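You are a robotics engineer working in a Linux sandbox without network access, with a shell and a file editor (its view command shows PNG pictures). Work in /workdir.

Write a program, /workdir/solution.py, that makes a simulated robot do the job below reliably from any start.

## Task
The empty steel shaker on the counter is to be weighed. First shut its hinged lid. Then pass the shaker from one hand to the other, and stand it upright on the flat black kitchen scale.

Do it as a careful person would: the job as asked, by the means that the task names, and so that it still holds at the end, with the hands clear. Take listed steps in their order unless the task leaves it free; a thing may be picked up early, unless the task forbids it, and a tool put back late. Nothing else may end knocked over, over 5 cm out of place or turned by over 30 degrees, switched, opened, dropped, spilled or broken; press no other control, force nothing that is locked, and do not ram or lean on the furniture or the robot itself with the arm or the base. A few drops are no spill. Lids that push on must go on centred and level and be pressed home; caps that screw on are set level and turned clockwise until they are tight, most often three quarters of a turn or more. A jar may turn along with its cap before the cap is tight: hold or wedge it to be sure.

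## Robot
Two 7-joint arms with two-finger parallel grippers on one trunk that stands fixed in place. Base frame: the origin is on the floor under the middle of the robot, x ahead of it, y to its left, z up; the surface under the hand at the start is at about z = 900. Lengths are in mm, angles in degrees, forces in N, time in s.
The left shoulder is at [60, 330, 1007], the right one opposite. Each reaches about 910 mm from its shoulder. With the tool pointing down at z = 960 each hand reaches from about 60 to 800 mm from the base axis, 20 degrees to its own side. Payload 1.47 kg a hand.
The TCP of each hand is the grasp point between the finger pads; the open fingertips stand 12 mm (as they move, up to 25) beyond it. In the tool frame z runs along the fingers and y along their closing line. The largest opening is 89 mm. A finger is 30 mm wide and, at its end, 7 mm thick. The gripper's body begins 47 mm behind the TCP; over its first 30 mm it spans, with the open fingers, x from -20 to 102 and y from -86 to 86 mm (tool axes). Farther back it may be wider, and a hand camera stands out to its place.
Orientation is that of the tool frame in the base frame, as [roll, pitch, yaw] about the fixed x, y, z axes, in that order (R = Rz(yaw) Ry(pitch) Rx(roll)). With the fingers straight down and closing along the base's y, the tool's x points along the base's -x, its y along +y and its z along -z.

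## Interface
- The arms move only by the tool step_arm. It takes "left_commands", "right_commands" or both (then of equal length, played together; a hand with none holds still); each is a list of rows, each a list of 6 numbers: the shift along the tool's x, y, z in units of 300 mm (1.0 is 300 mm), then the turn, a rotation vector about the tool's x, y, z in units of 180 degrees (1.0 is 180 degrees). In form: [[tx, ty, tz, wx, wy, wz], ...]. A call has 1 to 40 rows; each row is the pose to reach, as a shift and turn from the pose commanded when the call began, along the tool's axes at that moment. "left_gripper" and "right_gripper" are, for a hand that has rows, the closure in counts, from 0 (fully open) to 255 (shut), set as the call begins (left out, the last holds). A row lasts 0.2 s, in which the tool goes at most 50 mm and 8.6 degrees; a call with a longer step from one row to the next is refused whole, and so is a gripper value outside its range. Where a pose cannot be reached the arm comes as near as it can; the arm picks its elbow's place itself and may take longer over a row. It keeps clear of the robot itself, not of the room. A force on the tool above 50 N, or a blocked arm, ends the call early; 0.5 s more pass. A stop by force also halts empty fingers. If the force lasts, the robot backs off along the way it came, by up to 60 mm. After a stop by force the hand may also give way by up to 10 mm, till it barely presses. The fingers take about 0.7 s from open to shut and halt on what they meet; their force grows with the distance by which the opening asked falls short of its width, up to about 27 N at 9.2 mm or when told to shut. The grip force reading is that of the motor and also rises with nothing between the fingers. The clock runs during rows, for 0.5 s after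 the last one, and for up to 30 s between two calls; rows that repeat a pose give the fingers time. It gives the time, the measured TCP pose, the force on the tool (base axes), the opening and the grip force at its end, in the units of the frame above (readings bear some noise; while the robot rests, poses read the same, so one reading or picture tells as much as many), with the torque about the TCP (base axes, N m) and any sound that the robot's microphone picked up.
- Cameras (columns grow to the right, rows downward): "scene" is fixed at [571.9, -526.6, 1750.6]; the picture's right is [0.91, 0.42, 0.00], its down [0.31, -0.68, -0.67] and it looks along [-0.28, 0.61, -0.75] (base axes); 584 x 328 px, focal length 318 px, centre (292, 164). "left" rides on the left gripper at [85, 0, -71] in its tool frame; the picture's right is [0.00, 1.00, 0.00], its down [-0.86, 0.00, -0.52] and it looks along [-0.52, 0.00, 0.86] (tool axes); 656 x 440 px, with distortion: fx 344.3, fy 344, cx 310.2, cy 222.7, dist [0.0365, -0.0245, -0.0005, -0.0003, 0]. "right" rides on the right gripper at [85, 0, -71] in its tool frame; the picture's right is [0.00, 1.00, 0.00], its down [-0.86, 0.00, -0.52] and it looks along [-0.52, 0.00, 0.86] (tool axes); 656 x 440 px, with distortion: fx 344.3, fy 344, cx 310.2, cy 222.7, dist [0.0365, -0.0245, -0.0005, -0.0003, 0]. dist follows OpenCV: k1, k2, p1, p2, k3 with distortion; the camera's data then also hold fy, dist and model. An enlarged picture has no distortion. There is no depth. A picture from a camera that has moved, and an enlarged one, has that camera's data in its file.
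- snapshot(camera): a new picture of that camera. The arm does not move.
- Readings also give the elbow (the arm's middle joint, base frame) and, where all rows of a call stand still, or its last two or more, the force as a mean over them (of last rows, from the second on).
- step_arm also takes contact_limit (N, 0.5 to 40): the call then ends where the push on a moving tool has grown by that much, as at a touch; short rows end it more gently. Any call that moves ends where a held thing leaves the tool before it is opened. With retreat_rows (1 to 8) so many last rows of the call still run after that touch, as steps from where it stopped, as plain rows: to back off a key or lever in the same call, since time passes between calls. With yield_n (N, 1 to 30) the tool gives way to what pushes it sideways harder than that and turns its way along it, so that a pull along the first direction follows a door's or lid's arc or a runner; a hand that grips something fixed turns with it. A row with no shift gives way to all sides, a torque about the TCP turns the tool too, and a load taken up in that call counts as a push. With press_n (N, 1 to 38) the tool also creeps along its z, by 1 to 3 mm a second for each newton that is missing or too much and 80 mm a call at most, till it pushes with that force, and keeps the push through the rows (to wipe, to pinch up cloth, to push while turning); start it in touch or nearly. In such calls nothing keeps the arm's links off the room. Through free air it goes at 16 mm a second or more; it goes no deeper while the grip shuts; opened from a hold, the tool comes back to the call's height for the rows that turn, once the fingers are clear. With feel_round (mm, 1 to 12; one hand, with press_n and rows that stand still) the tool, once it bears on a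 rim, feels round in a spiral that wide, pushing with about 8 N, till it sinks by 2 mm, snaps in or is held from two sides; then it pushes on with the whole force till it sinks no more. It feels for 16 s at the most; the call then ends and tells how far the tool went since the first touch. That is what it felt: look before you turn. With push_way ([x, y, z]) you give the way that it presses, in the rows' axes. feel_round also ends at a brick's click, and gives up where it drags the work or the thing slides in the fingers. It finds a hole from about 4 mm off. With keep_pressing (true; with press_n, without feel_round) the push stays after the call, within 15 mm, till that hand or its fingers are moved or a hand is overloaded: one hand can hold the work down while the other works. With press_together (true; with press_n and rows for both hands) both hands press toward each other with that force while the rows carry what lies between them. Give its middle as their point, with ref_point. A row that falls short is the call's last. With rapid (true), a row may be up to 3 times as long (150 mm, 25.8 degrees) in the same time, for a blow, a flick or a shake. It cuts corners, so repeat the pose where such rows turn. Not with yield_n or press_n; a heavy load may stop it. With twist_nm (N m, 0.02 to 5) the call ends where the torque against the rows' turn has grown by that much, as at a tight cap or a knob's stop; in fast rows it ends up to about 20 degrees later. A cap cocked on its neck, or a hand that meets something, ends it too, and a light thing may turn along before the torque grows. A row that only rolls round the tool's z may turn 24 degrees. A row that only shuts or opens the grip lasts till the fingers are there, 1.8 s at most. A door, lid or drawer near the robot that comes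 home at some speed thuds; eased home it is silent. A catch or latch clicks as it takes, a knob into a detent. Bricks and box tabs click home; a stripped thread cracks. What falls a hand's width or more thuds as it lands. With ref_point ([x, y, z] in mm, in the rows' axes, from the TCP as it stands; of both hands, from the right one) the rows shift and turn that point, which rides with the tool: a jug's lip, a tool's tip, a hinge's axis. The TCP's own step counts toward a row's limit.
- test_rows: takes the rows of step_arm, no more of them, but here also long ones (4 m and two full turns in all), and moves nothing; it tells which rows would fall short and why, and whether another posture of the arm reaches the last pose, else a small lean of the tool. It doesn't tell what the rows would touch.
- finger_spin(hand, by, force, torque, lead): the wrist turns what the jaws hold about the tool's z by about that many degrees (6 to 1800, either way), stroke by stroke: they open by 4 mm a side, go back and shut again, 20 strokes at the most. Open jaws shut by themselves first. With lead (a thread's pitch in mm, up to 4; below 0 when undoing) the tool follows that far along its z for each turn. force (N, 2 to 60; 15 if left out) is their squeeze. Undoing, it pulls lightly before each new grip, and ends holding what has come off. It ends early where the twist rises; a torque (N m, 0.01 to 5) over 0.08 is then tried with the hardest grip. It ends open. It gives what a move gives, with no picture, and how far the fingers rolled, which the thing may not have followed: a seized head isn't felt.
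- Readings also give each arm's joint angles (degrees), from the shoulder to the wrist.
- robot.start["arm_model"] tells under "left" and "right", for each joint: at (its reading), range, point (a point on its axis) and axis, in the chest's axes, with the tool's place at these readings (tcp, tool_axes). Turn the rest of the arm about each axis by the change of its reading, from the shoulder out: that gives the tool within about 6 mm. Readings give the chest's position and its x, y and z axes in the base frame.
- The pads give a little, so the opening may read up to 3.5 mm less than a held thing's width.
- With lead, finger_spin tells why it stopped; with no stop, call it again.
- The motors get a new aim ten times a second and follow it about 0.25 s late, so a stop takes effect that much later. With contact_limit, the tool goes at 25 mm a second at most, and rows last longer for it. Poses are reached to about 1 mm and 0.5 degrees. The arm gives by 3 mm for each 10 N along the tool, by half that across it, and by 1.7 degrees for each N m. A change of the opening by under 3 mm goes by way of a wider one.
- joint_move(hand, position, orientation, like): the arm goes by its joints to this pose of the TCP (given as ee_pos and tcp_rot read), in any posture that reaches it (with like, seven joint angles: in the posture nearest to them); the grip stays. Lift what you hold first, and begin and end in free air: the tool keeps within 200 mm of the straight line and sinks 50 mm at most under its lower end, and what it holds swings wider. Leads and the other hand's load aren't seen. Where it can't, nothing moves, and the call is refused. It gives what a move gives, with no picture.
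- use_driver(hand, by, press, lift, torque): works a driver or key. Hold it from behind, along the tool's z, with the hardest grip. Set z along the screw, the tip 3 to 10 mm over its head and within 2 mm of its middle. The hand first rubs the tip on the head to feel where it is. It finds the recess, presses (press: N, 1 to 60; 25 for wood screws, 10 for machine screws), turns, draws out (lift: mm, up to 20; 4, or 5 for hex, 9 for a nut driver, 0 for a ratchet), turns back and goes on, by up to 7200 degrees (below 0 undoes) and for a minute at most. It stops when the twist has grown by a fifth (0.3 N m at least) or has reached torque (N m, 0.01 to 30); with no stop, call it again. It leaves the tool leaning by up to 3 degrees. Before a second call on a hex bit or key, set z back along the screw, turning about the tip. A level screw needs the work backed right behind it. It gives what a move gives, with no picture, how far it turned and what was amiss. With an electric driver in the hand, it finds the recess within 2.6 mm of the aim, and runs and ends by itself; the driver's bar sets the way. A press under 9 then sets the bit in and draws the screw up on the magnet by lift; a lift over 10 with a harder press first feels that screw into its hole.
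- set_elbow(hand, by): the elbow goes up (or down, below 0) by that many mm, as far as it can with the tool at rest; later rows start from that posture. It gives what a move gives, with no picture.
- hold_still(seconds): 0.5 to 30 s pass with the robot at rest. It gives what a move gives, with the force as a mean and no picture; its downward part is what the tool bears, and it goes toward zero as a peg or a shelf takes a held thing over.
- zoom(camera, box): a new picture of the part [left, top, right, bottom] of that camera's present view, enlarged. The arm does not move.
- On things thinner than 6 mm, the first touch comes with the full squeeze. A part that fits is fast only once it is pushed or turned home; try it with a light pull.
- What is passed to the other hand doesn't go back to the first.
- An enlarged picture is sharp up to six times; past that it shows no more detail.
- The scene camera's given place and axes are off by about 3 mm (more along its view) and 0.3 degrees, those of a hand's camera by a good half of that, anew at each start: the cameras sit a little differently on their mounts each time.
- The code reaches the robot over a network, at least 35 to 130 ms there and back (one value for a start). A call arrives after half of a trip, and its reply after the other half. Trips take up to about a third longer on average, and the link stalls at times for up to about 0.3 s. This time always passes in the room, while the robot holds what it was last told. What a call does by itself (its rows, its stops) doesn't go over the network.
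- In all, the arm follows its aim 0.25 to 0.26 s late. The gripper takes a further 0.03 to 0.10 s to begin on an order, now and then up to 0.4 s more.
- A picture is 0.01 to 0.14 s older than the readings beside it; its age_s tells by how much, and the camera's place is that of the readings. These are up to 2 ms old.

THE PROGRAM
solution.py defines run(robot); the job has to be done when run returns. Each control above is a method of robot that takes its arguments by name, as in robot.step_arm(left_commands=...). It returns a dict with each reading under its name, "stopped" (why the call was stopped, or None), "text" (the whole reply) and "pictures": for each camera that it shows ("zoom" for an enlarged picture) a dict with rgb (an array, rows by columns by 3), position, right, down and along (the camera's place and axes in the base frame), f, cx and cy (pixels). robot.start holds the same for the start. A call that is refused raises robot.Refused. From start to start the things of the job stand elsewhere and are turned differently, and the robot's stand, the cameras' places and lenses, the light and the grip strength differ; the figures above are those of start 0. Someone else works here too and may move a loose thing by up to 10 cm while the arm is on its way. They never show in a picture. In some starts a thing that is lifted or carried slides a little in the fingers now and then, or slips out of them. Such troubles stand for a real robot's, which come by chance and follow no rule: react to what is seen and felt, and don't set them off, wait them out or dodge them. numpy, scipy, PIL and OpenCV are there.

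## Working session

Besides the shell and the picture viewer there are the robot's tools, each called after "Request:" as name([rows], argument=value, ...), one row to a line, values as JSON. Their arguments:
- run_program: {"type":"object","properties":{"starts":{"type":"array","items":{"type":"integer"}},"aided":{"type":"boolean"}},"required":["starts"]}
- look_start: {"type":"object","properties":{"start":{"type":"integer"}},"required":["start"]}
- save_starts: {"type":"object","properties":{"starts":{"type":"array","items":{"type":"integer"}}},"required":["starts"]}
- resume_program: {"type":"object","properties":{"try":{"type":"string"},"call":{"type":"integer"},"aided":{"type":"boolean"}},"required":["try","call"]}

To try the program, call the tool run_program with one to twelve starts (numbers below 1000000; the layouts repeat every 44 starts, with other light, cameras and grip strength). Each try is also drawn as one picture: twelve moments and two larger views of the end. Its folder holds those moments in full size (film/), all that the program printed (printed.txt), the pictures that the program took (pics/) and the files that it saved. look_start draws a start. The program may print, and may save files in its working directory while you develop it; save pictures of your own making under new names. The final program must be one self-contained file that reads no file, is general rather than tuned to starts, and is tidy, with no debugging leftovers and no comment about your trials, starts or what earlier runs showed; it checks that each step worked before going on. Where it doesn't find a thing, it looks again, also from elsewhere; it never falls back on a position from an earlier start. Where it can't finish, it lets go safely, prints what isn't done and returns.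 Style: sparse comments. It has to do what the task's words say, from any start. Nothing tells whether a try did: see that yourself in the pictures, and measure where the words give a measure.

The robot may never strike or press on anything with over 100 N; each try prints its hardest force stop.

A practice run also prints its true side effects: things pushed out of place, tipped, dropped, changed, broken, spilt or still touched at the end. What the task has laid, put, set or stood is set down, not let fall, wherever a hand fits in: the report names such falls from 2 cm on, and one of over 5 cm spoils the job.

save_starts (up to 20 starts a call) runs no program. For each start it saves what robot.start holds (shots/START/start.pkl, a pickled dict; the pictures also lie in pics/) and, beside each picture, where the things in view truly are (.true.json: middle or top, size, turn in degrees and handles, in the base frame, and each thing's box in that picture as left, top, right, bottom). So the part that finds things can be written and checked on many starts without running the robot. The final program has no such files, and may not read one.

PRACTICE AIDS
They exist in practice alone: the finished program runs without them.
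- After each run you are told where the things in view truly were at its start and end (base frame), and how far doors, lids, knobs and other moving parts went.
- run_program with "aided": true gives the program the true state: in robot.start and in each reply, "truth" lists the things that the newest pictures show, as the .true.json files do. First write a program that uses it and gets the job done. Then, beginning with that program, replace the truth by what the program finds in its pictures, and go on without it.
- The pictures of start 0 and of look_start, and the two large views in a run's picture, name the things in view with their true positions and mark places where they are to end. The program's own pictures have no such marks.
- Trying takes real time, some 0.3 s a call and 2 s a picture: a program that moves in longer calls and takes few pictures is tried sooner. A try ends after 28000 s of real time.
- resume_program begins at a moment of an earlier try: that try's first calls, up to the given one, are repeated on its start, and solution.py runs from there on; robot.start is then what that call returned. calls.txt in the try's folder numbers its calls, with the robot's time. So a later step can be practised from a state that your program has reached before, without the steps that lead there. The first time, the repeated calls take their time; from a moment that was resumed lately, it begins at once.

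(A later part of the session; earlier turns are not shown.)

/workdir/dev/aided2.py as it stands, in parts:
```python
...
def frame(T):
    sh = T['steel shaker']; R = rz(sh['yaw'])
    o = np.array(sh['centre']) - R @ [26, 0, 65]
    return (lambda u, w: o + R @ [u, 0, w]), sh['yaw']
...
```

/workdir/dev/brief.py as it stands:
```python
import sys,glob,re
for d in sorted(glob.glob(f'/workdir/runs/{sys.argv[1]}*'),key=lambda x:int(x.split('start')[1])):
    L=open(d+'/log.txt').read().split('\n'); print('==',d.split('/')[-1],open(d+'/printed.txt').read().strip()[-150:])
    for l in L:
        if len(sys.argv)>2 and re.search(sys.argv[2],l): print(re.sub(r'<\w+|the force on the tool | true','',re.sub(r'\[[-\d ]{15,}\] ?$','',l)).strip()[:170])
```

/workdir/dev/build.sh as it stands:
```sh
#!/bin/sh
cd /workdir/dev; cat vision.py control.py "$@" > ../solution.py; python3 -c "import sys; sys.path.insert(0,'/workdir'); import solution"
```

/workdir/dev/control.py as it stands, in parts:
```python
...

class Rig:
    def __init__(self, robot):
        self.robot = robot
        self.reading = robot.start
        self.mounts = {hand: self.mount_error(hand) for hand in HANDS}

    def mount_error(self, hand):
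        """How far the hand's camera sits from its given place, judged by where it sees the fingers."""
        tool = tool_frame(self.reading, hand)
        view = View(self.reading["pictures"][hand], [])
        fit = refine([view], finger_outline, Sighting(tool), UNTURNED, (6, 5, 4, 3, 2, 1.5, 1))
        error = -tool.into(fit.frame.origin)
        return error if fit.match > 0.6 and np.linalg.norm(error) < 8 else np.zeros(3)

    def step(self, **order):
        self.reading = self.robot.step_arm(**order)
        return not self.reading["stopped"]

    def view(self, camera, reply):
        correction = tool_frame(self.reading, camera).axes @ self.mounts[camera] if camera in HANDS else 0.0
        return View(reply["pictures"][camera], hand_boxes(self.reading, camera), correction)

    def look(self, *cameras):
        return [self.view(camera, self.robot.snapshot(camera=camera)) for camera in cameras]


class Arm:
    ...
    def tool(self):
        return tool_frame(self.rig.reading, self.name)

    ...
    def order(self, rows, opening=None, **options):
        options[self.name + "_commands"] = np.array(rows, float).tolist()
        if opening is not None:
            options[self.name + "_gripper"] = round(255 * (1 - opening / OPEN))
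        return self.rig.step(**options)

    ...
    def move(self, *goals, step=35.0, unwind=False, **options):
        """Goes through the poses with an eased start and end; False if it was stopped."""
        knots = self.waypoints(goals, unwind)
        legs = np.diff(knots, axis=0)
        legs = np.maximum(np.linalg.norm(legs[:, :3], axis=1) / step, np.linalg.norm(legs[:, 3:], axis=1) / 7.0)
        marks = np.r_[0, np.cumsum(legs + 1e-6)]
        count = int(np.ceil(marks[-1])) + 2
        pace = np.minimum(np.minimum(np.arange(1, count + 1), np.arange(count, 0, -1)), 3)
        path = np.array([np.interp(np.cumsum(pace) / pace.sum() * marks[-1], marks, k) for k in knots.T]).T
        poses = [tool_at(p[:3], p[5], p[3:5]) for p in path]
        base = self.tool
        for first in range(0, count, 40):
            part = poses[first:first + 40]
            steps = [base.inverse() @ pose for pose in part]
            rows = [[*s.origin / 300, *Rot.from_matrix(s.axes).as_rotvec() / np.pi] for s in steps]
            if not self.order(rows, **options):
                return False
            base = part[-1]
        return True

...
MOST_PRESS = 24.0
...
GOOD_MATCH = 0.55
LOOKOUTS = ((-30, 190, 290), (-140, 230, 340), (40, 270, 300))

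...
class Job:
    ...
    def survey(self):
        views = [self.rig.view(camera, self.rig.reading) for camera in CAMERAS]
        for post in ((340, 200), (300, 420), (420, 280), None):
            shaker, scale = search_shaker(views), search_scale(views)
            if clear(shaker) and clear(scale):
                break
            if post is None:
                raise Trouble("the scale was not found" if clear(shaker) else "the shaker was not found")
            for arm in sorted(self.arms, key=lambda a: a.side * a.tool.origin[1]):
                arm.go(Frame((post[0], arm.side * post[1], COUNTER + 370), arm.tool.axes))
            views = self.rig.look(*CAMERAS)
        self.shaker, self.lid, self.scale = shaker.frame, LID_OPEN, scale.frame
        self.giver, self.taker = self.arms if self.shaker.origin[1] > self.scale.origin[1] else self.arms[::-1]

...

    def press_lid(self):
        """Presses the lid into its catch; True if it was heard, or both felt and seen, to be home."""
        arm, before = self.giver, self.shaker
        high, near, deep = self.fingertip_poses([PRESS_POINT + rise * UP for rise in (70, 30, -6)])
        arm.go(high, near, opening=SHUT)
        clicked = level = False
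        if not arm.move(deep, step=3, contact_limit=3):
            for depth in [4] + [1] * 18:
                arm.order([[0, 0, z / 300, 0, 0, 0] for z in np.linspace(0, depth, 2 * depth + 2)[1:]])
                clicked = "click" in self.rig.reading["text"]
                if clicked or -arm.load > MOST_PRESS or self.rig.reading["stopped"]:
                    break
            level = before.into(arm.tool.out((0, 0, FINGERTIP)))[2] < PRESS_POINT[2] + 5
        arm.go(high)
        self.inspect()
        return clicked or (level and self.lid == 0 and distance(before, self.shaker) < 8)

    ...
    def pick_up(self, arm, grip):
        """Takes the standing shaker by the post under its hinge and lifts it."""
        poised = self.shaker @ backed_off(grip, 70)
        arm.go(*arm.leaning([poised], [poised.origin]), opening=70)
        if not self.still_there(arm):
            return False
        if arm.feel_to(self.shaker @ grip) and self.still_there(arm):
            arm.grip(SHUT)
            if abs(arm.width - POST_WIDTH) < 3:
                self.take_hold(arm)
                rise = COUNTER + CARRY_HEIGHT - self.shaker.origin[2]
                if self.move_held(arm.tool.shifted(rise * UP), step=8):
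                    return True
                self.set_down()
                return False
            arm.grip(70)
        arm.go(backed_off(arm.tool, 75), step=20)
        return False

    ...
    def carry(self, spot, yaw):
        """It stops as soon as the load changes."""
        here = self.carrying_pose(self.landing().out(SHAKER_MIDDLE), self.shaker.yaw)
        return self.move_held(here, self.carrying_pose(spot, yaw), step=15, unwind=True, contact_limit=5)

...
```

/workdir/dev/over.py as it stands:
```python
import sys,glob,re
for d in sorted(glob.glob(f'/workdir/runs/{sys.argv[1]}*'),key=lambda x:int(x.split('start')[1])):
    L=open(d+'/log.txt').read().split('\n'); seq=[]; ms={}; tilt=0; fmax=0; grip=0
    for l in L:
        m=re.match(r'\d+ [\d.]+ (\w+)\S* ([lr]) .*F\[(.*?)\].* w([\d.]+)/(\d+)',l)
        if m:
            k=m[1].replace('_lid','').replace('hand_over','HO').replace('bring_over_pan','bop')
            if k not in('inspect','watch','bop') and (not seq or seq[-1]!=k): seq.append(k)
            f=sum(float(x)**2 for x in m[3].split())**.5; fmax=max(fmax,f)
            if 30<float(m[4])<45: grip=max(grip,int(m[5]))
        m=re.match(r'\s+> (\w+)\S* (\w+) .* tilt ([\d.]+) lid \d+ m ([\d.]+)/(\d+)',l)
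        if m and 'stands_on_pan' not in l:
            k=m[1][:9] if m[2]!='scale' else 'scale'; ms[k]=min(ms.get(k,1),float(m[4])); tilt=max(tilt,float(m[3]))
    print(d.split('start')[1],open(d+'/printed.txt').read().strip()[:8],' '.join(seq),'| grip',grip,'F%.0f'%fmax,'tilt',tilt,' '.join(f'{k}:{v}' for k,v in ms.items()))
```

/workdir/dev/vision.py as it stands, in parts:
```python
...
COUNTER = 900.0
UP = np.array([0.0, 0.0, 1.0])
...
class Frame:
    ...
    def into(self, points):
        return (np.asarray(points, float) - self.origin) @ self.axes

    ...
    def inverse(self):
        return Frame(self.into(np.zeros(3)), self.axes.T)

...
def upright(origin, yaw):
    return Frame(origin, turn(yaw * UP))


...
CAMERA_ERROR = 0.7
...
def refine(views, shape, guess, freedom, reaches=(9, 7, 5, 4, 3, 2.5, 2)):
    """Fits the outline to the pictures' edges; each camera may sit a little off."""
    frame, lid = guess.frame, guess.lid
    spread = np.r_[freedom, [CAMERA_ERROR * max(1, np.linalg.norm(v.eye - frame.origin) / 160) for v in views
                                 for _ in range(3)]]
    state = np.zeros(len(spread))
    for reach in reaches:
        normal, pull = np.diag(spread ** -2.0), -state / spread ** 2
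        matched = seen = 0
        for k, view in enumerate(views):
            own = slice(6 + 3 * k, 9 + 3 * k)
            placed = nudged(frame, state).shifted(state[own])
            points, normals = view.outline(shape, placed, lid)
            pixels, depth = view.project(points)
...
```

Request:
run_program(starts=[11,21,31], aided=true)

```text
start 11: the program ran to its end; ended at 224 s after 152 calls; force stops 0; side effects: none; picture: runs/017_start11/film.png
truly, at the start (base frame, mm): shaker lid middle [535.0, 484.0, 1088.0], turned to 100.0 degrees (shut 0.0, open 100.0); steel shaker middle [516.0, 512.0, 965.0], turned -56.0 degrees; kitchen scale pan top [458.0, 18.0, 918.0], turned -90.0 degrees; kitchen scale tare button middle [354.0, -37.0, 919.0], slid to -0.0 (shut 0.0, open 2.0); kitchen scale middle [440.0, 18.0, 909.0], turned -90.0 degrees
truly, at the end (base frame, mm): shaker lid middle [457.0, 35.0, 1045.0], turned to -0.0 degrees (shut 0.0, open 100.0); steel shaker middle [457.0, 16.0, 983.0], turned -90.0 degrees; kitchen scale tare button middle [354.0, -37.0, 919.0], slid to -0.0 (shut 0.0, open 2.0); kitchen scale middle [440.0, 18.0, 909.0], turned -90.0 degrees; lane three send button middle [607.0, 170.0, 902.0], slid to -0.0 (shut 0.0, open 2.0); lane four send button middle [611.0, -61.0, 902.0], slid to -0.0 (shut 0.0, open 2.0); lane five send button middle [629.0, -294.0, 902.0], slid to -0.0 (shut 0.0, open 2.0); lane two send button middle [621.0, 402.0, 902.0], slid to -0.0 (shut 0.0, open 2.0)
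truly, parts that move: shaker lid turns from 0 (shut) to 100 (open) degrees: 100 at the start, -0 to 100 on the way, -0 at the end; kitchen scale tare button slides from 0 (shut) to 2 (open) mm: -0 at the start, -0 to -0 on the way, -0 at the end; lane five send button slides from 0 (shut) to 2 (open) mm: -0 at the start, -0 to -0 on the way, -0 at the end; lane three send button slides from 0 (shut) to 2 (open) mm: -0 at the start, -0 to -0 on the way, -0 at the end; lane two send button slides from 0 (shut) to 2 (open) mm: -0 at the start, -0 to -0 on the way, -0 at the end; lane four send button slides from 0 (shut) to 2 (open) mm: -0 at the start, -0 to -0 on the way, -0 at the end; lane one send button slides from 0 (shut) to 2 (open) mm: -0 at the start, -0 to -0 on the way, -0 at the end; lane six send button slides from 0 (shut) to 2 (open) mm: -0 at the start, -0 to -0 on the way, -0 at the end
Done: the lid is shut, and the shaker has changed hands and stands on the scale.

start 21: the program ran to its end; ended at 217 s after 156 calls; force stops 0; side effects: none; picture: runs/017_start21/film.png
truly, at the start (base frame, mm): shaker lid middle [623.0, 108.0, 1088.0], turned to 100.0 degrees (shut 0.0, open 100.0); steel shaker middle [590.0, 116.0, 965.0], turned -14.0 degrees; kitchen scale pan top [558.0, -261.0, 918.0], turned -90.0 degrees; kitchen scale tare button middle [454.0, -316.0, 919.0], slid to -0.0 (shut 0.0, open 2.0); kitchen scale middle [540.0, -261.0, 909.0], turned -90.0 degrees
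truly, at the end (base frame, mm): shaker lid middle [557.0, -238.0, 1045.0], turned to -0.0 degrees (shut 0.0, open 100.0); steel shaker middle [557.0, -257.0, 983.0], turned -90.0 degrees; kitchen scale tare button middle [454.0, -316.0, 919.0], slid to -0.0 (shut 0.0, open 2.0); sponge middle [470.0, -610.0, 916.0]; kitchen scale middle [540.0, -261.0, 909.0], turned -90.0 degrees; lane four send button middle [711.0, -61.0, 902.0], slid to -0.0 (shut 0.0, open 2.0); lane six send button middle [763.0, -527.0, 902.0], slid to -0.0 (shut 0.0, open 2.0); lane five send button middle [729.0, -294.0, 902.0], slid to -0.0 (shut 0.0, open 2.0); lane three send button middle [707.0, 170.0, 902.0], slid to -0.0 (shut 0.0, open 2.0)
truly, parts that move: shaker lid turns from 0 (shut) to 100 (open) degrees: 100 at the start, -0 to 100 on the way, -0 at the end; kitchen scale tare button slides from 0 (shut) to 2 (open) mm: -0 at the start, -0 to -0 on the way, -0 at the end; lane six send button slides from 0 (shut) to 2 (open) mm: -0 at the start, -0 to -0 on the way, -0 at the end; lane five send button slides from 0 (shut) to 2 (open) mm: -0 at the start, -0 to -0 on the way, -0 at the end; lane three send button slides from 0 (shut) to 2 (open) mm: -0 at the start, -0 to -0 on the way, -0 at the end; lane four send button slides from 0 (shut) to 2 (open) mm: -0 at the start, -0 to -0 on the way, -0 at the end; lane two send button slides from 0 (shut) to 2 (open) mm: -0 at the start, -0 to -0 on the way, -0 at the end; lane one send button slides from 0 (shut) to 2 (open) mm: -0 at the start, -0 to -0 on the way, -0 at the end
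Done: the lid is shut, and the shaker has changed hands and stands on the scale.

start 31: the program ran to its end; ended at 233 s after 157 calls; force stops 1, the hardest at 50 N; side effects: none; picture: runs/017_start31/film.png
truly, at the start (base frame, mm): shaker lid middle [357.0, 4.0, 1088.0], turned to 100.0 degrees (shut 0.0, open 100.0); steel shaker middle [337.0, 31.0, 965.0], turned -53.0 degrees; kitchen scale pan top [458.0, -348.0, 918.0], turned -90.0 degrees
truly, at the end (base frame, mm): shaker lid middle [457.0, -329.0, 1045.0], turned to -0.0 degrees (shut 0.0, open 100.0); steel shaker middle [457.0, -349.0, 983.0], turned -90.0 degrees; sponge middle [370.0, -610.0, 916.0]; kitchen scale tare button middle [354.0, -403.0, 919.0], slid to -0.0 (shut 0.0, open 2.0); kitchen scale middle [440.0, -348.0, 909.0], turned -90.0 degrees; lane six send button middle [663.0, -527.0, 902.0], slid to -0.0 (shut 0.0, open 2.0); sugar syrup pump middle [665.0, -810.0, 1093.0], slid to -0.0 (shut 0.0, open 18.0); coaster middle [400.0, -820.0, 915.0], turned -76.0 degrees; coaster middle [400.0, -820.0, 909.0], turned -83.0 degrees; coaster middle [400.0, -820.0, 903.0], turned -90.0 degrees; lane four send button middle [611.0, -62.0, 902.0], slid to -0.0 (shut 0.0, open 2.0); lane five send button middle [629.0, -294.0, 902.0], slid to -0.0 (shut 0.0, open 2.0)
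truly, parts that move: shaker lid turns from 0 (shut) to 100 (open) degrees: 100 at the start, -0 to 100 on the way, -0 at the end; kitchen scale tare button slides from 0 (shut) to 2 (open) mm: -0 at the start, -0 to -0 on the way, -0 at the end; lane five send button slides from 0 (shut) to 2 (open) mm: -0 at the start, -0 to -0 on the way, -0 at the end; lane three send button slides from 0 (shut) to 2 (open) mm: -0 at the start, -0 to -0 on the way, -0 at the end; lane two send button slides from 0 (shut) to 2 (open) mm: -0 at the start, -0 to -0 on the way, -0 at the end; lane six send button slides from 0 (shut) to 2 (open) mm: -0 at the start, -0 to -0 on the way, -0 at the end; sugar syrup pump slides from 0 (shut) to 18 (open) mm: -0 at the start, -0 to -0 on the way, -0 at the end; lane four send button slides from 0 (shut) to 2 (open) mm: -0 at the start, -0 to -0 on the way, -0 at the end
Not done: standing it on the scale (the scale was lost from sight).
```

```bash
cd /workdir; python3 dev/over.py 017 | sed 's/HO reach_round HO/HO/; s/pick_up/pk/g; s/set_down/sd/g'; python3 dev/brief.py 017_start11 ' watch<| survey<.* [lr] ' | cut -d' ' -f1-12 | tr '\n' ';'
```

```text
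11 Done: th survey tip press pk carry HO carry sd | grip 21 F11 tilt 7.6 survey:0.75 scale:0.51 find_shak:0.82 still_the:0.95 check_hol:0.81
21 Done: th survey tip press pk carry HO carry sd | grip 27 F11 tilt 2.9 survey:0.82 scale:0.68 find_shak:0.79 still_the:0.93 check_hol:0.78
31 Not done survey tip press pk sd pk carry HO carry sd let_go | grip 28 F11 tilt 1.0 survey:0.75 scale:0.64 find_shak:0.77 still_the:0.19 check_hol:0.77
== 017_start11 Done: the lid is shut, and the shaker has changed;1 8.1 survey r [340 -201 1269] [180 0 0] F[0 1;2 10.3 survey l [340 200 1271] [180 0 0] F[-1 0;6 18.9 survey l [300 421 1269] [180 -0 0] F[-0 -1;7 21.3 survey r [301 -420 1270] [180 0 -0] F[0 0;11 29.0 survey r [420 -280 1270] [180 0 0] F[-1 -1;12 31.2 survey l [420 280 1269] [180 0 -0] F[0 0;16 45.7 watch r [412 -174 1190] [-88 10 0] F[0 0;17 46.5 watch r [411 -173 1189] [-90 10 0] F[-0 -0;24 61.5 watch l [446 700 1265] [89 7 -16] F[-1 -0;28 65.7 watch l [323 700 1257] [89 0 -7] F[0 0;32 70.1 watch l [438 685 1207] [89 -2 -7] F[0 1;65 118.5 watch r [481 -252 1200] [-90 10 -0] F[0 0;69 124.2 watch r [302 -213 1240] [-90 10 -0] F[0 -0;73 128.9 watch r [410 -173 1190] [-90 10 0] F[0 0;92 162.6 watch l [410 311 1190] [90 -10 -0] F[-1 -0;103 176.1 watch l [481 288 1200] [90 -10 0] F[1 0;107 178.9 watch l [300 248 1239] [90 -10 -0] F[1 -0;111 181.3 watch l [411 207 1190] [90 -10 0] F[0 1;118 193.0 watch r [428 -173 1206] [-90 10 -0] F[-0 0;124 199.5 watch r [498 -228 1219] [-90 10 -0] F[0 1;128 205.9 watch r [319 -186 1259] [-90 10 0] F[0 -1;132 211.5 watch r [426 -147 1208] [-90 10 0] F[-0 -1;141 218.3 watch r [480 -252 1200] [-90 10 0] F[-0 0;145 221.1 watch r [300 -214 1239] [-90 10 -0] F[1 0;149 223.5 watch r [410 -170 1190] [-90 10 0] F[-1 -0;
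```

```bash
cd /workdir; python3 - <<'EOF'
import glob,re
rows=[]
for d in sorted(glob.glob('runs/01[3-7]_*')):
    try: L=[l for l in open(d+'/log.txt') if re.match(r'\d+ [\d.]+ press_lid<',l)]
    except: continue
    i=[k for k,l in enumerate(L) if 'click' in l][0]
    j=max(k for k in range(i) if 'changed by' in L[k])
    g=lambda l:(int(re.search(r'\[\S+ \S+ (\S+)\]',l)[1]),re.search(r'F\[\S+ \S+ (\S+)\]',l)[1])
    rows.append((i-j+3,g(L[j])[0],g(L[i-1]),g(L[i]),'STOP' if 'limit at' in L[i] else ''))
for r in sorted(rows): print(r[0],r[1],*r[2],'->',*r[3],r[4],end=' | ')
EOF
```

```text
10 1067 1063 9 -> 1056 2  | 11 1067 1062 10 -> 1056 2  | 11 1067 1062 8 -> 1056 2  | 11 1067 1062 9 -> 1056 35  | 11 1067 1062 9 -> 1056 4  | 11 1067 1062 9 -> 1056 4  | 11 1067 1062 9 -> 1057 -0  | 11 1067 1062 9 -> 1057 2  | 11 1067 1062 9 -> 1057 2  | 11 1067 1062 9 -> 1057 3  | 11 1067 1062 9 -> 1057 4  | 11 1068 1062 9 -> 1056 4  | 11 1068 1063 9 -> 1057 2  | 12 1067 1062 10 -> 1056 4  | 12 1067 1062 10 -> 1057 1 STOP | 12 1067 1062 10 -> 1057 2  | 12 1067 1062 10 -> 1057 2  | 12 1067 1062 7 -> 1056 3  | 12 1067 1062 8 -> 1056 2 STOP | 12 1067 1062 8 -> 1056 4  | 12 1067 1062 8 -> 1056 4  | 12 1067 1062 8 -> 1056 4  | 12 1067 1062 9 -> 1056 1  | 12 1067 1062 9 -> 1056 4  | 12 1067 1062 9 -> 1056 4  | 12 1067 1062 9 -> 1057 4  | 12 1068 1063 9 -> 1057 4  | 
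```

```bash
cd /workdir; python3 - <<'EOF'
p='dev/control.py'; s=open(p).read()
def rep(a,b,n=1):
    global s
    assert s.count(a)==n,(s.count(a),a)
    s=s.replace(a,b)
rep('''            for depth in [4] + [1] * 18:
                arm.order([[0, 0, z / 300, 0, 0, 0] for z in np.linspace(0, depth, 2 * depth + 2)[1:]])
                clicked = "click" in self.rig.reading["text"]
                if clicked or -arm.load > MOST_PRESS or self.rig.reading["stopped"]:
                    break
''','''            clicked = self.ease_home()
''')
rep('''    def press_lid(self):
''','''    def ease_home(self):
        """Pushes on in small steps, finer once the catch yields; True at its click."""
        arm, touch = self.giver, self.giver.tool
        for _ in range(40):
            depth = 1.0 if touch.into(arm.tool.origin)[2] < 3 else 0.3
            free = arm.order([row(upright(part * depth * UP, 0)) for part in (0.5, 1)])
            if "click" in self.rig.reading["text"]:
                return True
            if not free or -arm.load > MOST_PRESS:
                break
        return False

    def press_lid(self):
''')
rep('''class Rig:
''','''def row(change):
    return [*change.origin / 300, *Rot.from_matrix(change.axes).as_rotvec() / np.pi]


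class Rig:
''')
rep('''            steps = [base.inverse() @ pose for pose in part]
            rows = [[*s.origin / 300, *Rot.from_matrix(s.axes).as_rotvec() / np.pi] for s in steps]
            if not self.order(rows, **options):
''','''            if not self.order([row(base.inverse() @ pose) for pose in part], **options):
''')
s=s.replace('def row(change)','def step_row(change)').replace('[row(','[step_row(')
rep('''        """It stops as soon as the load changes."""
''','''        """Levels the shaker and takes it over the spot, stopping as soon as the load changes."""
''')
rep('for post in ((340, 200), (300, 420), (420, 280), None):','for spot in (*SURVEY_SPOTS, None):')
rep('if post is None:','if spot is None:')
rep('(post[0], arm.side * post[1], COUNTER + 370)','(spot[0], arm.side * spot[1], COUNTER + 370)')
rep('''LOOKOUTS = (''','''SURVEY_SPOTS = ((340, 200), (300, 420), (420, 280))
LOOKOUTS = (''')
open(p,'w').write(s)
p='dev/vision.py'; s=open(p).read()
s='''"""Shuts the shaker's lid, passes the shaker from one hand to the other and stands it on the scale.

Both things are found by fitting their outlines to the edges in the pictures. The can is wider
than the grippers open, so it is held by its handle: a low block, and a post up to the hinge.
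Lengths are in mm, angles in degrees and forces in N.
"""
'''+s
rep('''    spread = np.r_[freedom, [CAMERA_ERROR * max(1, np.linalg.norm(v.eye - frame.origin) / 160) for v in views
                                 for _ in range(3)]]
''','''    ranges = np.array([np.linalg.norm(view.eye - frame.origin) for view in views])
    spread = np.r_[freedom, np.repeat(CAMERA_ERROR * np.maximum(ranges / 160, 1), 3)]
''')
open(p,'w').write(s)
EOF
dev/build.sh; python3 -m pyflakes solution.py 2>&1 | head; awk 'length>120' solution.py | wc -l; python3 - <<'EOF'
import re
s=open('/workdir/solution.py').read()
names=set(re.findall(r'def (\w+)',s))|set(re.findall(r'\b[A-Z][A-Z_]{2,}\b',s))
print([n for n in names if len(re.findall(r'\b'+n+r'\b',s))<2], len(s.split('\n')))
EOF
dev/build.sh debug.py
```

```text
python3.13: No module named pyflakes
0
['run', '__matmul__', 'INTER_LINEAR'] 946
```

Request:
run_program(starts=[61,64,67,71,73,48,50,63,93,97,100,104])

```text
start 61: the program ran to its end; ended at 184 s after 119 calls; force stops 0; side effects: none; picture: runs/018_start61/film.png
truly, at the start (base frame, mm): shaker lid middle [438.0, 412.0, 1088.0], turned to 100.0 degrees (shut 0.0, open 100.0); steel shaker middle [409.0, 394.0, 965.0], turned 31.0 degrees; kitchen scale pan top [458.0, 71.0, 918.0], turned -90.0 degrees; kitchen scale tare button middle [354.0, 16.0, 919.0], slid to -0.0 (shut 0.0, open 2.0); kitchen scale middle [440.0, 71.0, 909.0], turned -90.0 degrees; lane two send button middle [621.0, 452.0, 902.0], slid to -0.0 (shut 0.0, open 2.0)
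truly, at the end (base frame, mm): shaker lid middle [457.0, 90.0, 1045.0], turned to -0.0 degrees (shut 0.0, open 100.0); steel shaker middle [457.0, 70.0, 983.0], turned -91.0 degrees; kitchen scale tare button middle [354.0, 16.0, 919.0], slid to -0.0 (shut 0.0, open 2.0); kitchen scale middle [440.0, 71.0, 909.0], turned -90.0 degrees; lane two send button middle [621.0, 452.0, 902.0], slid to -0.0 (shut 0.0, open 2.0); lane four send button middle [611.0, -12.0, 902.0], slid to -0.0 (shut 0.0, open 2.0); lane three send button middle [607.0, 220.0, 902.0], slid to -0.0 (shut 0.0, open 2.0); lane five send button middle [629.0, -244.0, 902.0], slid to -0.0 (shut 0.0, open 2.0)
truly, parts that move: shaker lid turns from 0 (shut) to 100 (open) degrees: 100 at the start, -0 to 100 on the way, -0 at the end; kitchen scale tare button slides from 0 (shut) to 2 (open) mm: -0 at the start, -0 to -0 on the way, -0 at the end; lane two send button slides from 0 (shut) to 2 (open) mm: -0 at the start, -0 to -0 on the way, -0 at the end; lane four send button slides from 0 (shut) to 2 (open) mm: -0 at the start, -0 to -0 on the way, -0 at the end; lane three send button slides from 0 (shut) to 2 (open) mm: -0 at the start, -0 to -0 on the way, -0 at the end; lane one send button slides from 0 (shut) to 2 (open) mm: -0 at the start, -0 to -0 on the way, -0 at the end; lane five send button slides from 0 (shut) to 2 (open) mm: -0 at the start, -0 to -0 on the way, -0 at the end
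Done: the lid is shut, and the shaker has changed hands and stands on the scale.

start 64: the program ran to its end; ended at 117 s after 74 calls; force stops 0; side effects: none; picture: runs/018_start64/film.png
truly, at the start (base frame, mm): shaker lid middle [485.0, 147.0, 1088.0], turned to 100.0 degrees (shut 0.0, open 100.0); steel shaker middle [451.0, 144.0, 965.0], turned 5.0 degrees; kitchen scale pan top [486.0, -100.0, 918.0], turned -90.0 degrees; kitchen scale tare button middle [382.0, -155.0, 919.0], slid to -0.0 (shut 0.0, open 2.0); kitchen scale middle [468.0, -100.0, 909.0], turned -90.0 degrees
truly, at the end (base frame, mm): shaker lid middle [487.0, -83.0, 1045.0], turned to -0.0 degrees (shut 0.0, open 100.0); steel shaker middle [487.0, -102.0, 983.0], turned -90.0 degrees; kitchen scale tare button middle [382.0, -155.0, 919.0], slid to -0.0 (shut 0.0, open 2.0); kitchen scale middle [468.0, -100.0, 909.0], turned -90.0 degrees; lane three send button middle [707.0, 220.0, 902.0], slid to -0.0 (shut 0.0, open 2.0); sponge middle [470.0, -560.0, 916.0]; lane five send button middle [729.0, -244.0, 902.0], slid to -0.0 (shut 0.0, open 2.0); lane four send button middle [711.0, -12.0, 902.0], slid to -0.0 (shut 0.0, open 2.0)
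truly, parts that move: shaker lid turns from 0 (shut) to 100 (open) degrees: 100 at the start, -0 to 100 on the way, -0 at the end; kitchen scale tare button slides from 0 (shut) to 2 (open) mm: -0 at the start, -0 to -0 on the way, -0 at the end; lane five send button slides from 0 (shut) to 2 (open) mm: -0 at the start, -0 to -0 on the way, -0 at the end; lane three send button slides from 0 (shut) to 2 (open) mm: -0 at the start, -0 to -0 on the way, -0 at the end; lane four send button slides from 0 (shut) to 2 (open) mm: -0 at the start, -0 to -0 on the way, -0 at the end; lane two send button slides from 0 (shut) to 2 (open) mm: -0 at the start, -0 to -0 on the way, -0 at the end; lane six send button slides from 0 (shut) to 2 (open) mm: -0 at the start, -0 to -0 on the way, -0 at the end
Done: the lid is shut, and the shaker has changed hands and stands on the scale.

start 67: the program ran to its end; ended at 146 s after 91 calls; force stops 0; side effects: none; picture: runs/018_start67/film.png
truly, at the start (base frame, mm): shaker lid middle [466.0, 180.0, 1088.0], turned to 100.0 degrees (shut 0.0, open 100.0); steel shaker middle [441.0, 157.0, 965.0], turned 42.0 degrees; kitchen scale pan top [508.0, -188.0, 918.0], turned -90.0 degrees; kitchen scale tare button middle [404.0, -243.0, 919.0], slid to -0.0 (shut 0.0, open 2.0); kitchen scale middle [490.0, -188.0, 909.0], turned -90.0 degrees
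truly, at the end (base frame, mm): shaker lid middle [508.0, -167.0, 1045.0], turned to -0.0 degrees (shut 0.0, open 100.0); steel shaker middle [508.0, -186.0, 983.0], turned -91.0 degrees; kitchen scale tare button middle [404.0, -243.0, 919.0], slid to -0.0 (shut 0.0, open 2.0); kitchen scale middle [490.0, -188.0, 909.0], turned -90.0 degrees; lane three send button middle [657.0, 170.0, 902.0], slid to -0.0 (shut 0.0, open 2.0); lane five send button middle [679.0, -294.0, 902.0], slid to -0.0 (shut 0.0, open 2.0); sponge middle [420.0, -610.0, 916.0]; lane four send button middle [661.0, -62.0, 902.0], slid to -0.0 (shut 0.0, open 2.0); lane six send button middle [713.0, -527.0, 902.0], slid to -0.0 (shut 0.0, open 2.0)
truly, parts that move: shaker lid turns from 0 (shut) to 100 (open) degrees: 100 at the start, -0 to 100 on the way, -0 at the end; kitchen scale tare button slides from 0 (shut) to 2 (open) mm: -0 at the start, -0 to -0 on the way, -0 at the end; lane five send button slides from 0 (shut) to 2 (open) mm: -0 at the start, -0 to -0 on the way, -0 at the end; lane six send button slides from 0 (shut) to 2 (open) mm: -0 at the start, -0 to -0 on the way, -0 at the end; lane three send button slides from 0 (shut) to 2 (open) mm: -0 at the start, -0 to -0 on the way, -0 at the end; lane four send button slides from 0 (shut) to 2 (open) mm: -0 at the start, -0 to -0 on the way, -0 at the end; lane two send button slides from 0 (shut) to 2 (open) mm: -0 at the start, -0 to -0 on the way, -0 at the end
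Done: the lid is shut, and the shaker has changed hands and stands on the scale.

start 71: the program ran to its end; ended at 167 s after 101 calls; force stops 0; side effects: none; picture: runs/018_start71/film.png
truly, at the start (base frame, mm): shaker lid middle [520.0, 361.0, 1088.0], turned to 100.0 degrees (shut 0.0, open 100.0); steel shaker middle [510.0, 329.0, 965.0], turned 72.0 degrees; kitchen scale pan top [508.0, -182.0, 918.0], turned -90.0 degrees; kitchen scale tare button middle [404.0, -237.0, 919.0], slid to -0.0 (shut 0.0, open 2.0); kitchen scale middle [490.0, -182.0, 909.0], turned -90.0 degrees
truly, at the end (base frame, mm): shaker lid middle [506.0, -169.0, 1045.0], turned to -0.0 degrees (shut 0.0, open 100.0); steel shaker middle [506.0, -188.0, 983.0], turned -90.0 degrees; kitchen scale tare button middle [404.0, -237.0, 919.0], slid to -0.0 (shut 0.0, open 2.0); kitchen scale middle [490.0, -182.0, 909.0], turned -90.0 degrees; lane three send button middle [657.0, 170.0, 902.0], slid to -0.0 (shut 0.0, open 2.0); lane five send button middle [679.0, -294.0, 902.0], slid to -0.0 (shut 0.0, open 2.0); sponge middle [420.0, -610.0, 916.0]; lane four send button middle [661.0, -62.0, 902.0], slid to -0.0 (shut 0.0, open 2.0); lane six send button middle [713.0, -527.0, 902.0], slid to -0.0 (shut 0.0, open 2.0)
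truly, parts that move: shaker lid turns from 0 (shut) to 100 (open) degrees: 100 at the start, -0 to 100 on the way, -0 at the end; kitchen scale tare button slides from 0 (shut) to 2 (open) mm: -0 at the start, -0 to -0 on the way, -0 at the end; lane five send button slides from 0 (shut) to 2 (open) mm: -0 at the start, -0 to -0 on the way, -0 at the end; lane six send button slides from 0 (shut) to 2 (open) mm: -0 at the start, -0 to -0 on the way, -0 at the end; lane two send button slides from 0 (shut) to 2 (open) mm: -0 at the start, -0 to -0 on the way, -0 at the end; lane three send button slides from 0 (shut) to 2 (open) mm: -0 at the start, -0 to -0 on the way, -0 at the end; lane one send button slides from 0 (shut) to 2 (open) mm: -0 at the start, -0 to -0 on the way, -0 at the end; lane four send button slides from 0 (shut) to 2 (open) mm: -0 at the start, -0 to -0 on the way, -0 at the end
Done: the lid is shut, and the shaker has changed hands and stands on the scale.

start 73: the program ran to its end; ended at 165 s after 103 calls; force stops 0; side effects: none; picture: runs/018_start73/film.png
truly, at the start (base frame, mm): shaker lid middle [452.0, 202.0, 1088.0], turned to 100.0 degrees (shut 0.0, open 100.0); steel shaker middle [423.0, 221.0, 965.0], turned -33.0 degrees; kitchen scale pan top [508.0, -245.0, 918.0], turned -90.0 degrees; kitchen scale tare button middle [404.0, -300.0, 919.0], slid to -0.0 (shut 0.0, open 2.0); kitchen scale middle [490.0, -245.0, 909.0], turned -90.0 degrees; sponge middle [420.0, -560.0, 916.0]
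truly, at the end (base frame, mm): shaker lid middle [509.0, -223.0, 1045.0], turned to -0.0 degrees (shut 0.0, open 100.0); steel shaker middle [509.0, -242.0, 983.0], turned -90.0 degrees; sponge middle [420.0, -560.0, 916.0]; kitchen scale tare button middle [404.0, -300.0, 919.0], slid to -0.0 (shut 0.0, open 2.0); kitchen scale middle [490.0, -245.0, 909.0], turned -90.0 degrees; lane four send button middle [661.0, -11.0, 902.0], slid to -0.0 (shut 0.0, open 2.0); lane three send button middle [657.0, 220.0, 902.0], slid to -0.0 (shut 0.0, open 2.0); lane six send button middle [713.0, -477.0, 902.0], slid to -0.0 (shut 0.0, open 2.0); lane five send button middle [679.0, -244.0, 902.0], slid to -0.0 (shut 0.0, open 2.0); coaster middle [450.0, -770.0, 915.0], turned -76.0 degrees
truly, parts that move: shaker lid turns from 0 (shut) to 100 (open) degrees: 100 at the start, -0 to 100 on the way, -0 at the end; kitchen scale tare button slides from 0 (shut) to 2 (open) mm: -0 at the start, -0 to -0 on the way, -0 at the end; lane six send button slides from 0 (shut) to 2 (open) mm: -0 at the start, -0 to -0 on the way, -0 at the end; lane five send button slides from 0 (shut) to 2 (open) mm: -0 at the start, -0 to -0 on the way, -0 at the end; sugar syrup pump slides from 0 (shut) to 18 (open) mm: -0 at the start, -0 to -0 on the way, -0 at the end; lane three send button slides from 0 (shut) to 2 (open) mm: -0 at the start, -0 to -0 on the way, -0 at the end; lane four send button slides from 0 (shut) to 2 (open) mm: -0 at the start, -0 to -0 on the way, -0 at the end; lane two send button slides from 0 (shut) to 2 (open) mm: -0 at the start, -0 to -0 on the way, -0 at the end
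Done: the lid is shut, and the shaker has changed hands and stands on the scale.

start 48: the program ran to its end; ended at 169 s after 117 calls; force stops 0; side effects: none; picture: runs/018_start48/film.png
truly, at the start (base frame, mm): shaker lid middle [482.0, 159.0, 1088.0], turned to 100.0 degrees (shut 0.0, open 100.0); steel shaker middle [449.0, 164.0, 965.0], turned -9.0 degrees; kitchen scale pan top [508.0, -143.0, 918.0], turned -90.0 degrees; kitchen scale tare button middle [404.0, -198.0, 919.0], slid to -0.0 (shut 0.0, open 2.0); kitchen scale middle [490.0, -143.0, 909.0], turned -90.0 degrees
truly, at the end (base frame, mm): shaker lid middle [506.0, -128.0, 1045.0], turned to -0.0 degrees (shut 0.0, open 100.0); steel shaker middle [506.0, -147.0, 983.0], turned -90.0 degrees; kitchen scale tare button middle [404.0, -198.0, 919.0], slid to -0.0 (shut 0.0, open 2.0); kitchen scale middle [490.0, -143.0, 909.0], turned -90.0 degrees; lane three send button middle [657.0, 220.0, 902.0], slid to -0.0 (shut 0.0, open 2.0); sponge middle [420.0, -560.0, 916.0]; lane five send button middle [679.0, -244.0, 902.0], slid to -0.0 (shut 0.0, open 2.0); lane four send button middle [661.0, -12.0, 902.0], slid to -0.0 (shut 0.0, open 2.0); lane six send button middle [713.0, -477.0, 902.0], slid to -0.0 (shut 0.0, open 2.0)
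truly, parts that move: shaker lid turns from 0 (shut) to 100 (open) degrees: 100 at the start, -0 to 100 on the way, -0 at the end; kitchen scale tare button slides from 0 (shut) to 2 (open) mm: -0 at the start, -0 to -0 on the way, -0 at the end; lane five send button slides from 0 (shut) to 2 (open) mm: -0 at the start, -0 to -0 on the way, -0 at the end; lane six send button slides from 0 (shut) to 2 (open) mm: -0 at the start, -0 to -0 on the way, -0 at the end; lane three send button slides from 0 (shut) to 2 (open) mm: -0 at the start, -0 to -0 on the way, -0 at the end; lane four send button slides from 0 (shut) to 2 (open) mm: -0 at the start, -0 to -0 on the way, -0 at the end; lane two send button slides from 0 (shut) to 2 (open) mm: -0 at the start, -0 to -0 on the way, -0 at the end
Done: the lid is shut, and the shaker has changed hands and stands on the scale.

start 50: the program ran to its end; ended at 153 s after 92 calls; force stops 0; side effects: none; picture: runs/018_start50/film.png
truly, at the start (base frame, mm): shaker lid middle [449.0, 235.0, 1088.0], turned to 100.0 degrees (shut 0.0, open 100.0); steel shaker middle [483.0, 231.0, 965.0], turned 174.0 degrees; kitchen scale pan top [508.0, -223.0, 918.0], turned -90.0 degrees; kitchen scale middle [490.0, -223.0, 909.0], turned -90.0 degrees; lane four send button middle [661.0, -12.0, 902.0], slid to -0.0 (shut 0.0, open 2.0); kitchen scale tare button middle [404.0, -278.0, 919.0], slid to -0.0 (shut 0.0, open 2.0)
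truly, at the end (base frame, mm): shaker lid middle [508.0, -200.0, 1045.0], turned to -0.0 degrees (shut 0.0, open 100.0); steel shaker middle [508.0, -220.0, 983.0], turned -90.0 degrees; kitchen scale tare button middle [404.0, -278.0, 919.0], slid to -0.0 (shut 0.0, open 2.0); sponge middle [420.0, -560.0, 916.0]; kitchen scale middle [490.0, -223.0, 909.0], turned -90.0 degrees; lane four send button middle [661.0, -12.0, 902.0], slid to -0.0 (shut 0.0, open 2.0); lane three send button middle [657.0, 220.0, 902.0], slid to -0.0 (shut 0.0, open 2.0); lane six send button middle [713.0, -477.0, 902.0], slid to -0.0 (shut 0.0, open 2.0); lane five send button middle [679.0, -244.0, 902.0], slid to -0.0 (shut 0.0, open 2.0); sugar syrup pump middle [715.0, -760.0, 1093.0], slid to -0.0 (shut 0.0, open 18.0)
truly, parts that move: shaker lid turns from 0 (shut) to 100 (open) degrees: 100 at the start, -0 to 100 on the way, -0 at the end; lane four send button slides from 0 (shut) to 2 (open) mm: -0 at the start, -0 to -0 on the way, -0 at the end; kitchen scale tare button slides from 0 (shut) to 2 (open) mm: -0 at the start, -0 to -0 on the way, -0 at the end; lane six send button slides from 0 (shut) to 2 (open) mm: -0 at the start, -0 to -0 on the way, -0 at the end; lane five send button slides from 0 (shut) to 2 (open) mm: -0 at the start, -0 to -0 on the way, -0 at the end; sugar syrup pump slides from 0 (shut) to 18 (open) mm: -0 at the start, -0 to -0 on the way, -0 at the end; lane three send button slides from 0 (shut) to 2 (open) mm: -0 at the start, -0 to -0 on the way, -0 at the end; lane two send button slides from 0 (shut) to 2 (open) mm: -0 at the start, -0 to -0 on the way, -0 at the end
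Done: the lid is shut, and the shaker has changed hands and stands on the scale.

start 63: the program ran to its end; ended at 127 s after 76 calls; force stops 0; side effects: none; picture: runs/018_start63/film.png
truly, at the start (base frame, mm): shaker lid middle [374.0, 393.0, 1088.0], turned to 100.0 degrees (shut 0.0, open 100.0); steel shaker middle [364.0, 425.0, 965.0], turned -72.0 degrees; kitchen scale pan top [458.0, 69.0, 918.0], turned -90.0 degrees; kitchen scale tare button middle [354.0, 14.0, 919.0], slid to -0.0 (shut 0.0, open 2.0); kitchen scale middle [440.0, 69.0, 909.0], turned -90.0 degrees
truly, at the end (base frame, mm): shaker lid middle [461.0, 90.0, 1045.0], turned to -0.0 degrees (shut 0.0, open 100.0); steel shaker middle [461.0, 70.0, 983.0], turned -90.0 degrees; kitchen scale tare button middle [354.0, 14.0, 919.0], slid to -0.0 (shut 0.0, open 2.0); kitchen scale middle [440.0, 69.0, 909.0], turned -90.0 degrees; lane two send button middle [621.0, 452.0, 902.0], slid to -0.0 (shut 0.0, open 2.0); lane four send button middle [611.0, -11.0, 902.0], slid to -0.0 (shut 0.0, open 2.0); lane three send button middle [607.0, 220.0, 902.0], slid to -0.0 (shut 0.0, open 2.0); lane five send button middle [629.0, -244.0, 902.0], slid to -0.0 (shut 0.0, open 2.0)
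truly, parts that move: shaker lid turns from 0 (shut) to 100 (open) degrees: 100 at the start, -0 to 100 on the way, -0 at the end; kitchen scale tare button slides from 0 (shut) to 2 (open) mm: -0 at the start, -0 to -0 on the way, -0 at the end; lane four send button slides from 0 (shut) to 2 (open) mm: -0 at the start, -0 to -0 on the way, -0 at the end; lane five send button slides from 0 (shut) to 2 (open) mm: -0 at the start, -0 to -0 on the way, -0 at the end; lane two send button slides from 0 (shut) to 2 (open) mm: -0 at the start, -0 to -0 on the way, -0 at the end; lane three send button slides from 0 (shut) to 2 (open) mm: -0 at the start, -0 to -0 on the way, -0 at the end
Done: the lid is shut, and the shaker has changed hands and stands on the scale.

start 93: the program ran to its end; ended at 113 s after 63 calls; force stops 0; side effects: none; picture: runs/018_start93/film.png
truly, at the start (base frame, mm): shaker lid middle [456.0, 301.0, 1088.0], turned to 100.0 degrees (shut 0.0, open 100.0); steel shaker middle [431.0, 278.0, 965.0], turned 42.0 degrees; kitchen scale pan top [508.0, -169.0, 918.0], turned -90.0 degrees; kitchen scale tare button middle [404.0, -224.0, 919.0], slid to -0.0 (shut 0.0, open 2.0); kitchen scale middle [490.0, -169.0, 909.0], turned -90.0 degrees; sponge middle [420.0, -560.0, 916.0]
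truly, at the end (base frame, mm): shaker lid middle [510.0, -150.0, 1045.0], turned to -0.0 degrees (shut 0.0, open 100.0); steel shaker middle [510.0, -170.0, 983.0], turned -90.0 degrees; kitchen scale tare button middle [404.0, -224.0, 919.0], slid to -0.0 (shut 0.0, open 2.0); kitchen scale middle [490.0, -169.0, 909.0], turned -90.0 degrees; sponge middle [420.0, -560.0, 916.0]; lane three send button middle [657.0, 220.0, 902.0], slid to -0.0 (shut 0.0, open 2.0); lane four send button middle [661.0, -11.0, 902.0], slid to -0.0 (shut 0.0, open 2.0); lane five send button middle [679.0, -244.0, 902.0], slid to -0.0 (shut 0.0, open 2.0); lane six send button middle [713.0, -477.0, 902.0], slid to -0.0 (shut 0.0, open 2.0)
truly, parts that move: shaker lid turns from 0 (shut) to 100 (open) degrees: 100 at the start, -0 to 100 on the way, -0 at the end; kitchen scale tare button slides from 0 (shut) to 2 (open) mm: -0 at the start, -0 to -0 on the way, -0 at the end; lane five send button slides from 0 (shut) to 2 (open) mm: -0 at the start, -0 to -0 on the way, -0 at the end; lane six send button slides from 0 (shut) to 2 (open) mm: -0 at the start, -0 to -0 on the way, -0 at the end; lane three send button slides from 0 (shut) to 2 (open) mm: -0 at the start, -0 to -0 on the way, -0 at the end; lane two send button slides from 0 (shut) to 2 (open) mm: -0 at the start, -0 to -0 on the way, -0 at the end; lane four send button slides from 0 (shut) to 2 (open) mm: -0 at the start, -0 to -0 on the way, -0 at the end
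Done: the lid is shut, and the shaker has changed hands and stands on the scale.

start 97: the program ran to its end; ended at 172 s after 115 calls; force stops 0; side effects: none; picture: runs/018_start97/film.png
truly, at the start (base frame, mm): shaker lid middle [423.0, 99.0, 1088.0], turned to 100.0 degrees (shut 0.0, open 100.0); steel shaker middle [452.0, 81.0, 965.0], turned 149.0 degrees; kitchen scale pan top [558.0, -95.0, 918.0], turned -90.0 degrees; kitchen scale tare button middle [454.0, -150.0, 919.0], slid to -0.0 (shut 0.0, open 2.0); kitchen scale middle [540.0, -95.0, 909.0], turned -90.0 degrees
truly, at the end (base frame, mm): shaker lid middle [557.0, -78.0, 1045.0], turned to -0.0 degrees (shut 0.0, open 100.0); steel shaker middle [557.0, -98.0, 983.0], turned -90.0 degrees; kitchen scale tare button middle [454.0, -150.0, 919.0], slid to -0.0 (shut 0.0, open 2.0); kitchen scale middle [540.0, -95.0, 909.0], turned -90.0 degrees; lane three send button middle [707.0, 120.0, 902.0], slid to -0.0 (shut 0.0, open 2.0); lane five send button middle [729.0, -344.0, 902.0], slid to -0.0 (shut 0.0, open 2.0); lane four send button middle [711.0, -112.0, 902.0], slid to -0.0 (shut 0.0, open 2.0); lane two send button middle [721.0, 352.0, 902.0], slid to -0.0 (shut 0.0, open 2.0)
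truly, parts that move: shaker lid turns from 0 (shut) to 100 (open) degrees: 100 at the start, -0 to 100 on the way, -0 at the end; kitchen scale tare button slides from 0 (shut) to 2 (open) mm: -0 at the start, -0 to -0 on the way, -0 at the end; lane five send button slides from 0 (shut) to 2 (open) mm: -0 at the start, -0 to -0 on the way, -0 at the end; lane four send button slides from 0 (shut) to 2 (open) mm: -0 at the start, -0 to -0 on the way, -0 at the end; lane three send button slides from 0 (shut) to 2 (open) mm: -0 at the start, -0 to -0 on the way, -0 at the end; lane two send button slides from 0 (shut) to 2 (open) mm: -0 at the start, -0 to -0 on the way, -0 at the end
Done: the lid is shut, and the shaker has changed hands and stands on the scale.

start 100: the program ran to its end; ended at 131 s after 78 calls; force stops 0; side effects: none; picture: runs/018_start100/film.png
truly, at the start (base frame, mm): shaker lid middle [414.0, -61.0, 1088.0], turned to 100.0 degrees (shut 0.0, open 100.0); steel shaker middle [395.0, -33.0, 965.0], turned -55.0 degrees; kitchen scale pan top [458.0, -266.0, 918.0], turned -90.0 degrees; kitchen scale tare button middle [354.0, -321.0, 919.0], slid to -0.0 (shut 0.0, open 2.0); kitchen scale middle [440.0, -266.0, 909.0], turned -90.0 degrees
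truly, at the end (base frame, mm): shaker lid middle [459.0, -247.0, 1045.0], turned to -0.0 degrees (shut 0.0, open 100.0); steel shaker middle [459.0, -266.0, 983.0], turned -90.0 degrees; kitchen scale tare button middle [354.0, -321.0, 919.0], slid to -0.0 (shut 0.0, open 2.0); sponge middle [370.0, -610.0, 916.0]; kitchen scale middle [440.0, -266.0, 909.0], turned -90.0 degrees; lane three send button middle [607.0, 170.0, 902.0], slid to -0.0 (shut 0.0, open 2.0); lane four send button middle [611.0, -62.0, 902.0], slid to -0.0 (shut 0.0, open 2.0); lane six send button middle [663.0, -527.0, 902.0], slid to -0.0 (shut 0.0, open 2.0); lane five send button middle [629.0, -294.0, 902.0], slid to -0.0 (shut 0.0, open 2.0)
truly, parts that move: shaker lid turns from 0 (shut) to 100 (open) degrees: 100 at the start, -0 to 100 on the way, -0 at the end; kitchen scale tare button slides from 0 (shut) to 2 (open) mm: -0 at the start, -0 to -0 on the way, -0 at the end; lane six send button slides from 0 (shut) to 2 (open) mm: -0 at the start, -0 to -0 on the way, -0 at the end; lane five send button slides from 0 (shut) to 2 (open) mm: -0 at the start, -0 to -0 on the way, -0 at the end; lane four send button slides from 0 (shut) to 2 (open) mm: -0 at the start, -0 to -0 on the way, -0 at the end; lane three send button slides from 0 (shut) to 2 (open) mm: -0 at the start, -0 to -0 on the way, -0 at the end
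Done: the lid is shut, and the shaker has changed hands and stands on the scale.

start 104: the program ran to its end; ended at 129 s after 81 calls; force stops 0; side effects: none; picture: runs/018_start104/film.png
truly, at the start (base frame, mm): shaker lid middle [408.0, 121.0, 1088.0], turned to 100.0 degrees (shut 0.0, open 100.0); steel shaker middle [430.0, 95.0, 965.0], turned 130.0 degrees; kitchen scale pan top [425.0, -150.0, 918.0], turned -90.0 degrees; kitchen scale tare button middle [321.0, -205.0, 919.0], slid to -0.0 (shut 0.0, open 2.0); kitchen scale middle [407.0, -150.0, 909.0], turned -90.0 degrees; lane four send button middle [611.0, -61.0, 902.0], slid to -0.0 (shut 0.0, open 2.0)
truly, at the end (base frame, mm): shaker lid middle [427.0, -129.0, 1045.0], turned to -0.0 degrees (shut 0.0, open 100.0); steel shaker middle [427.0, -148.0, 983.0], turned -90.0 degrees; kitchen scale pan top [425.0, -150.0, 918.0], turned -90.0 degrees; kitchen scale tare button middle [321.0, -205.0, 919.0], slid to -0.0 (shut 0.0, open 2.0); kitchen scale middle [407.0, -150.0, 909.0], turned -90.0 degrees; lane three send button middle [607.0, 170.0, 902.0], slid to -0.0 (shut 0.0, open 2.0); lane five send button middle [629.0, -294.0, 902.0], slid to -0.0 (shut 0.0, open 2.0); sponge middle [370.0, -610.0, 916.0]; lane four send button middle [611.0, -61.0, 902.0], slid to -0.0 (shut 0.0, open 2.0); lane six send button middle [663.0, -527.0, 902.0], slid to -0.0 (shut 0.0, open 2.0)
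truly, parts that move: shaker lid turns from 0 (shut) to 100 (open) degrees: 100 at the start, -0 to 100 on the way, -0 at the end; kitchen scale tare button slides from 0 (shut) to 2 (open) mm: -0 at the start, -0 to -0 on the way, -0 at the end; lane four send button slides from 0 (shut) to 2 (open) mm: -0 at the start, -0 to -0 on the way, -0 at the end; lane five send button slides from 0 (shut) to 2 (open) mm: -0 at the start, -0 to -0 on the way, -0 at the end; lane six send button slides from 0 (shut) to 2 (open) mm: -0 at the start, -0 to -0 on the way, -0 at the end; lane three send button slides from 0 (shut) to 2 (open) mm: -0 at the start, -0 to -0 on the way, -0 at the end; lane two send button slides from 0 (shut) to 2 (open) mm: -0 at the start, -0 to -0 on the way, -0 at the end
Done: the lid is shut, and the shaker has changed hands and stands on the scale.
```

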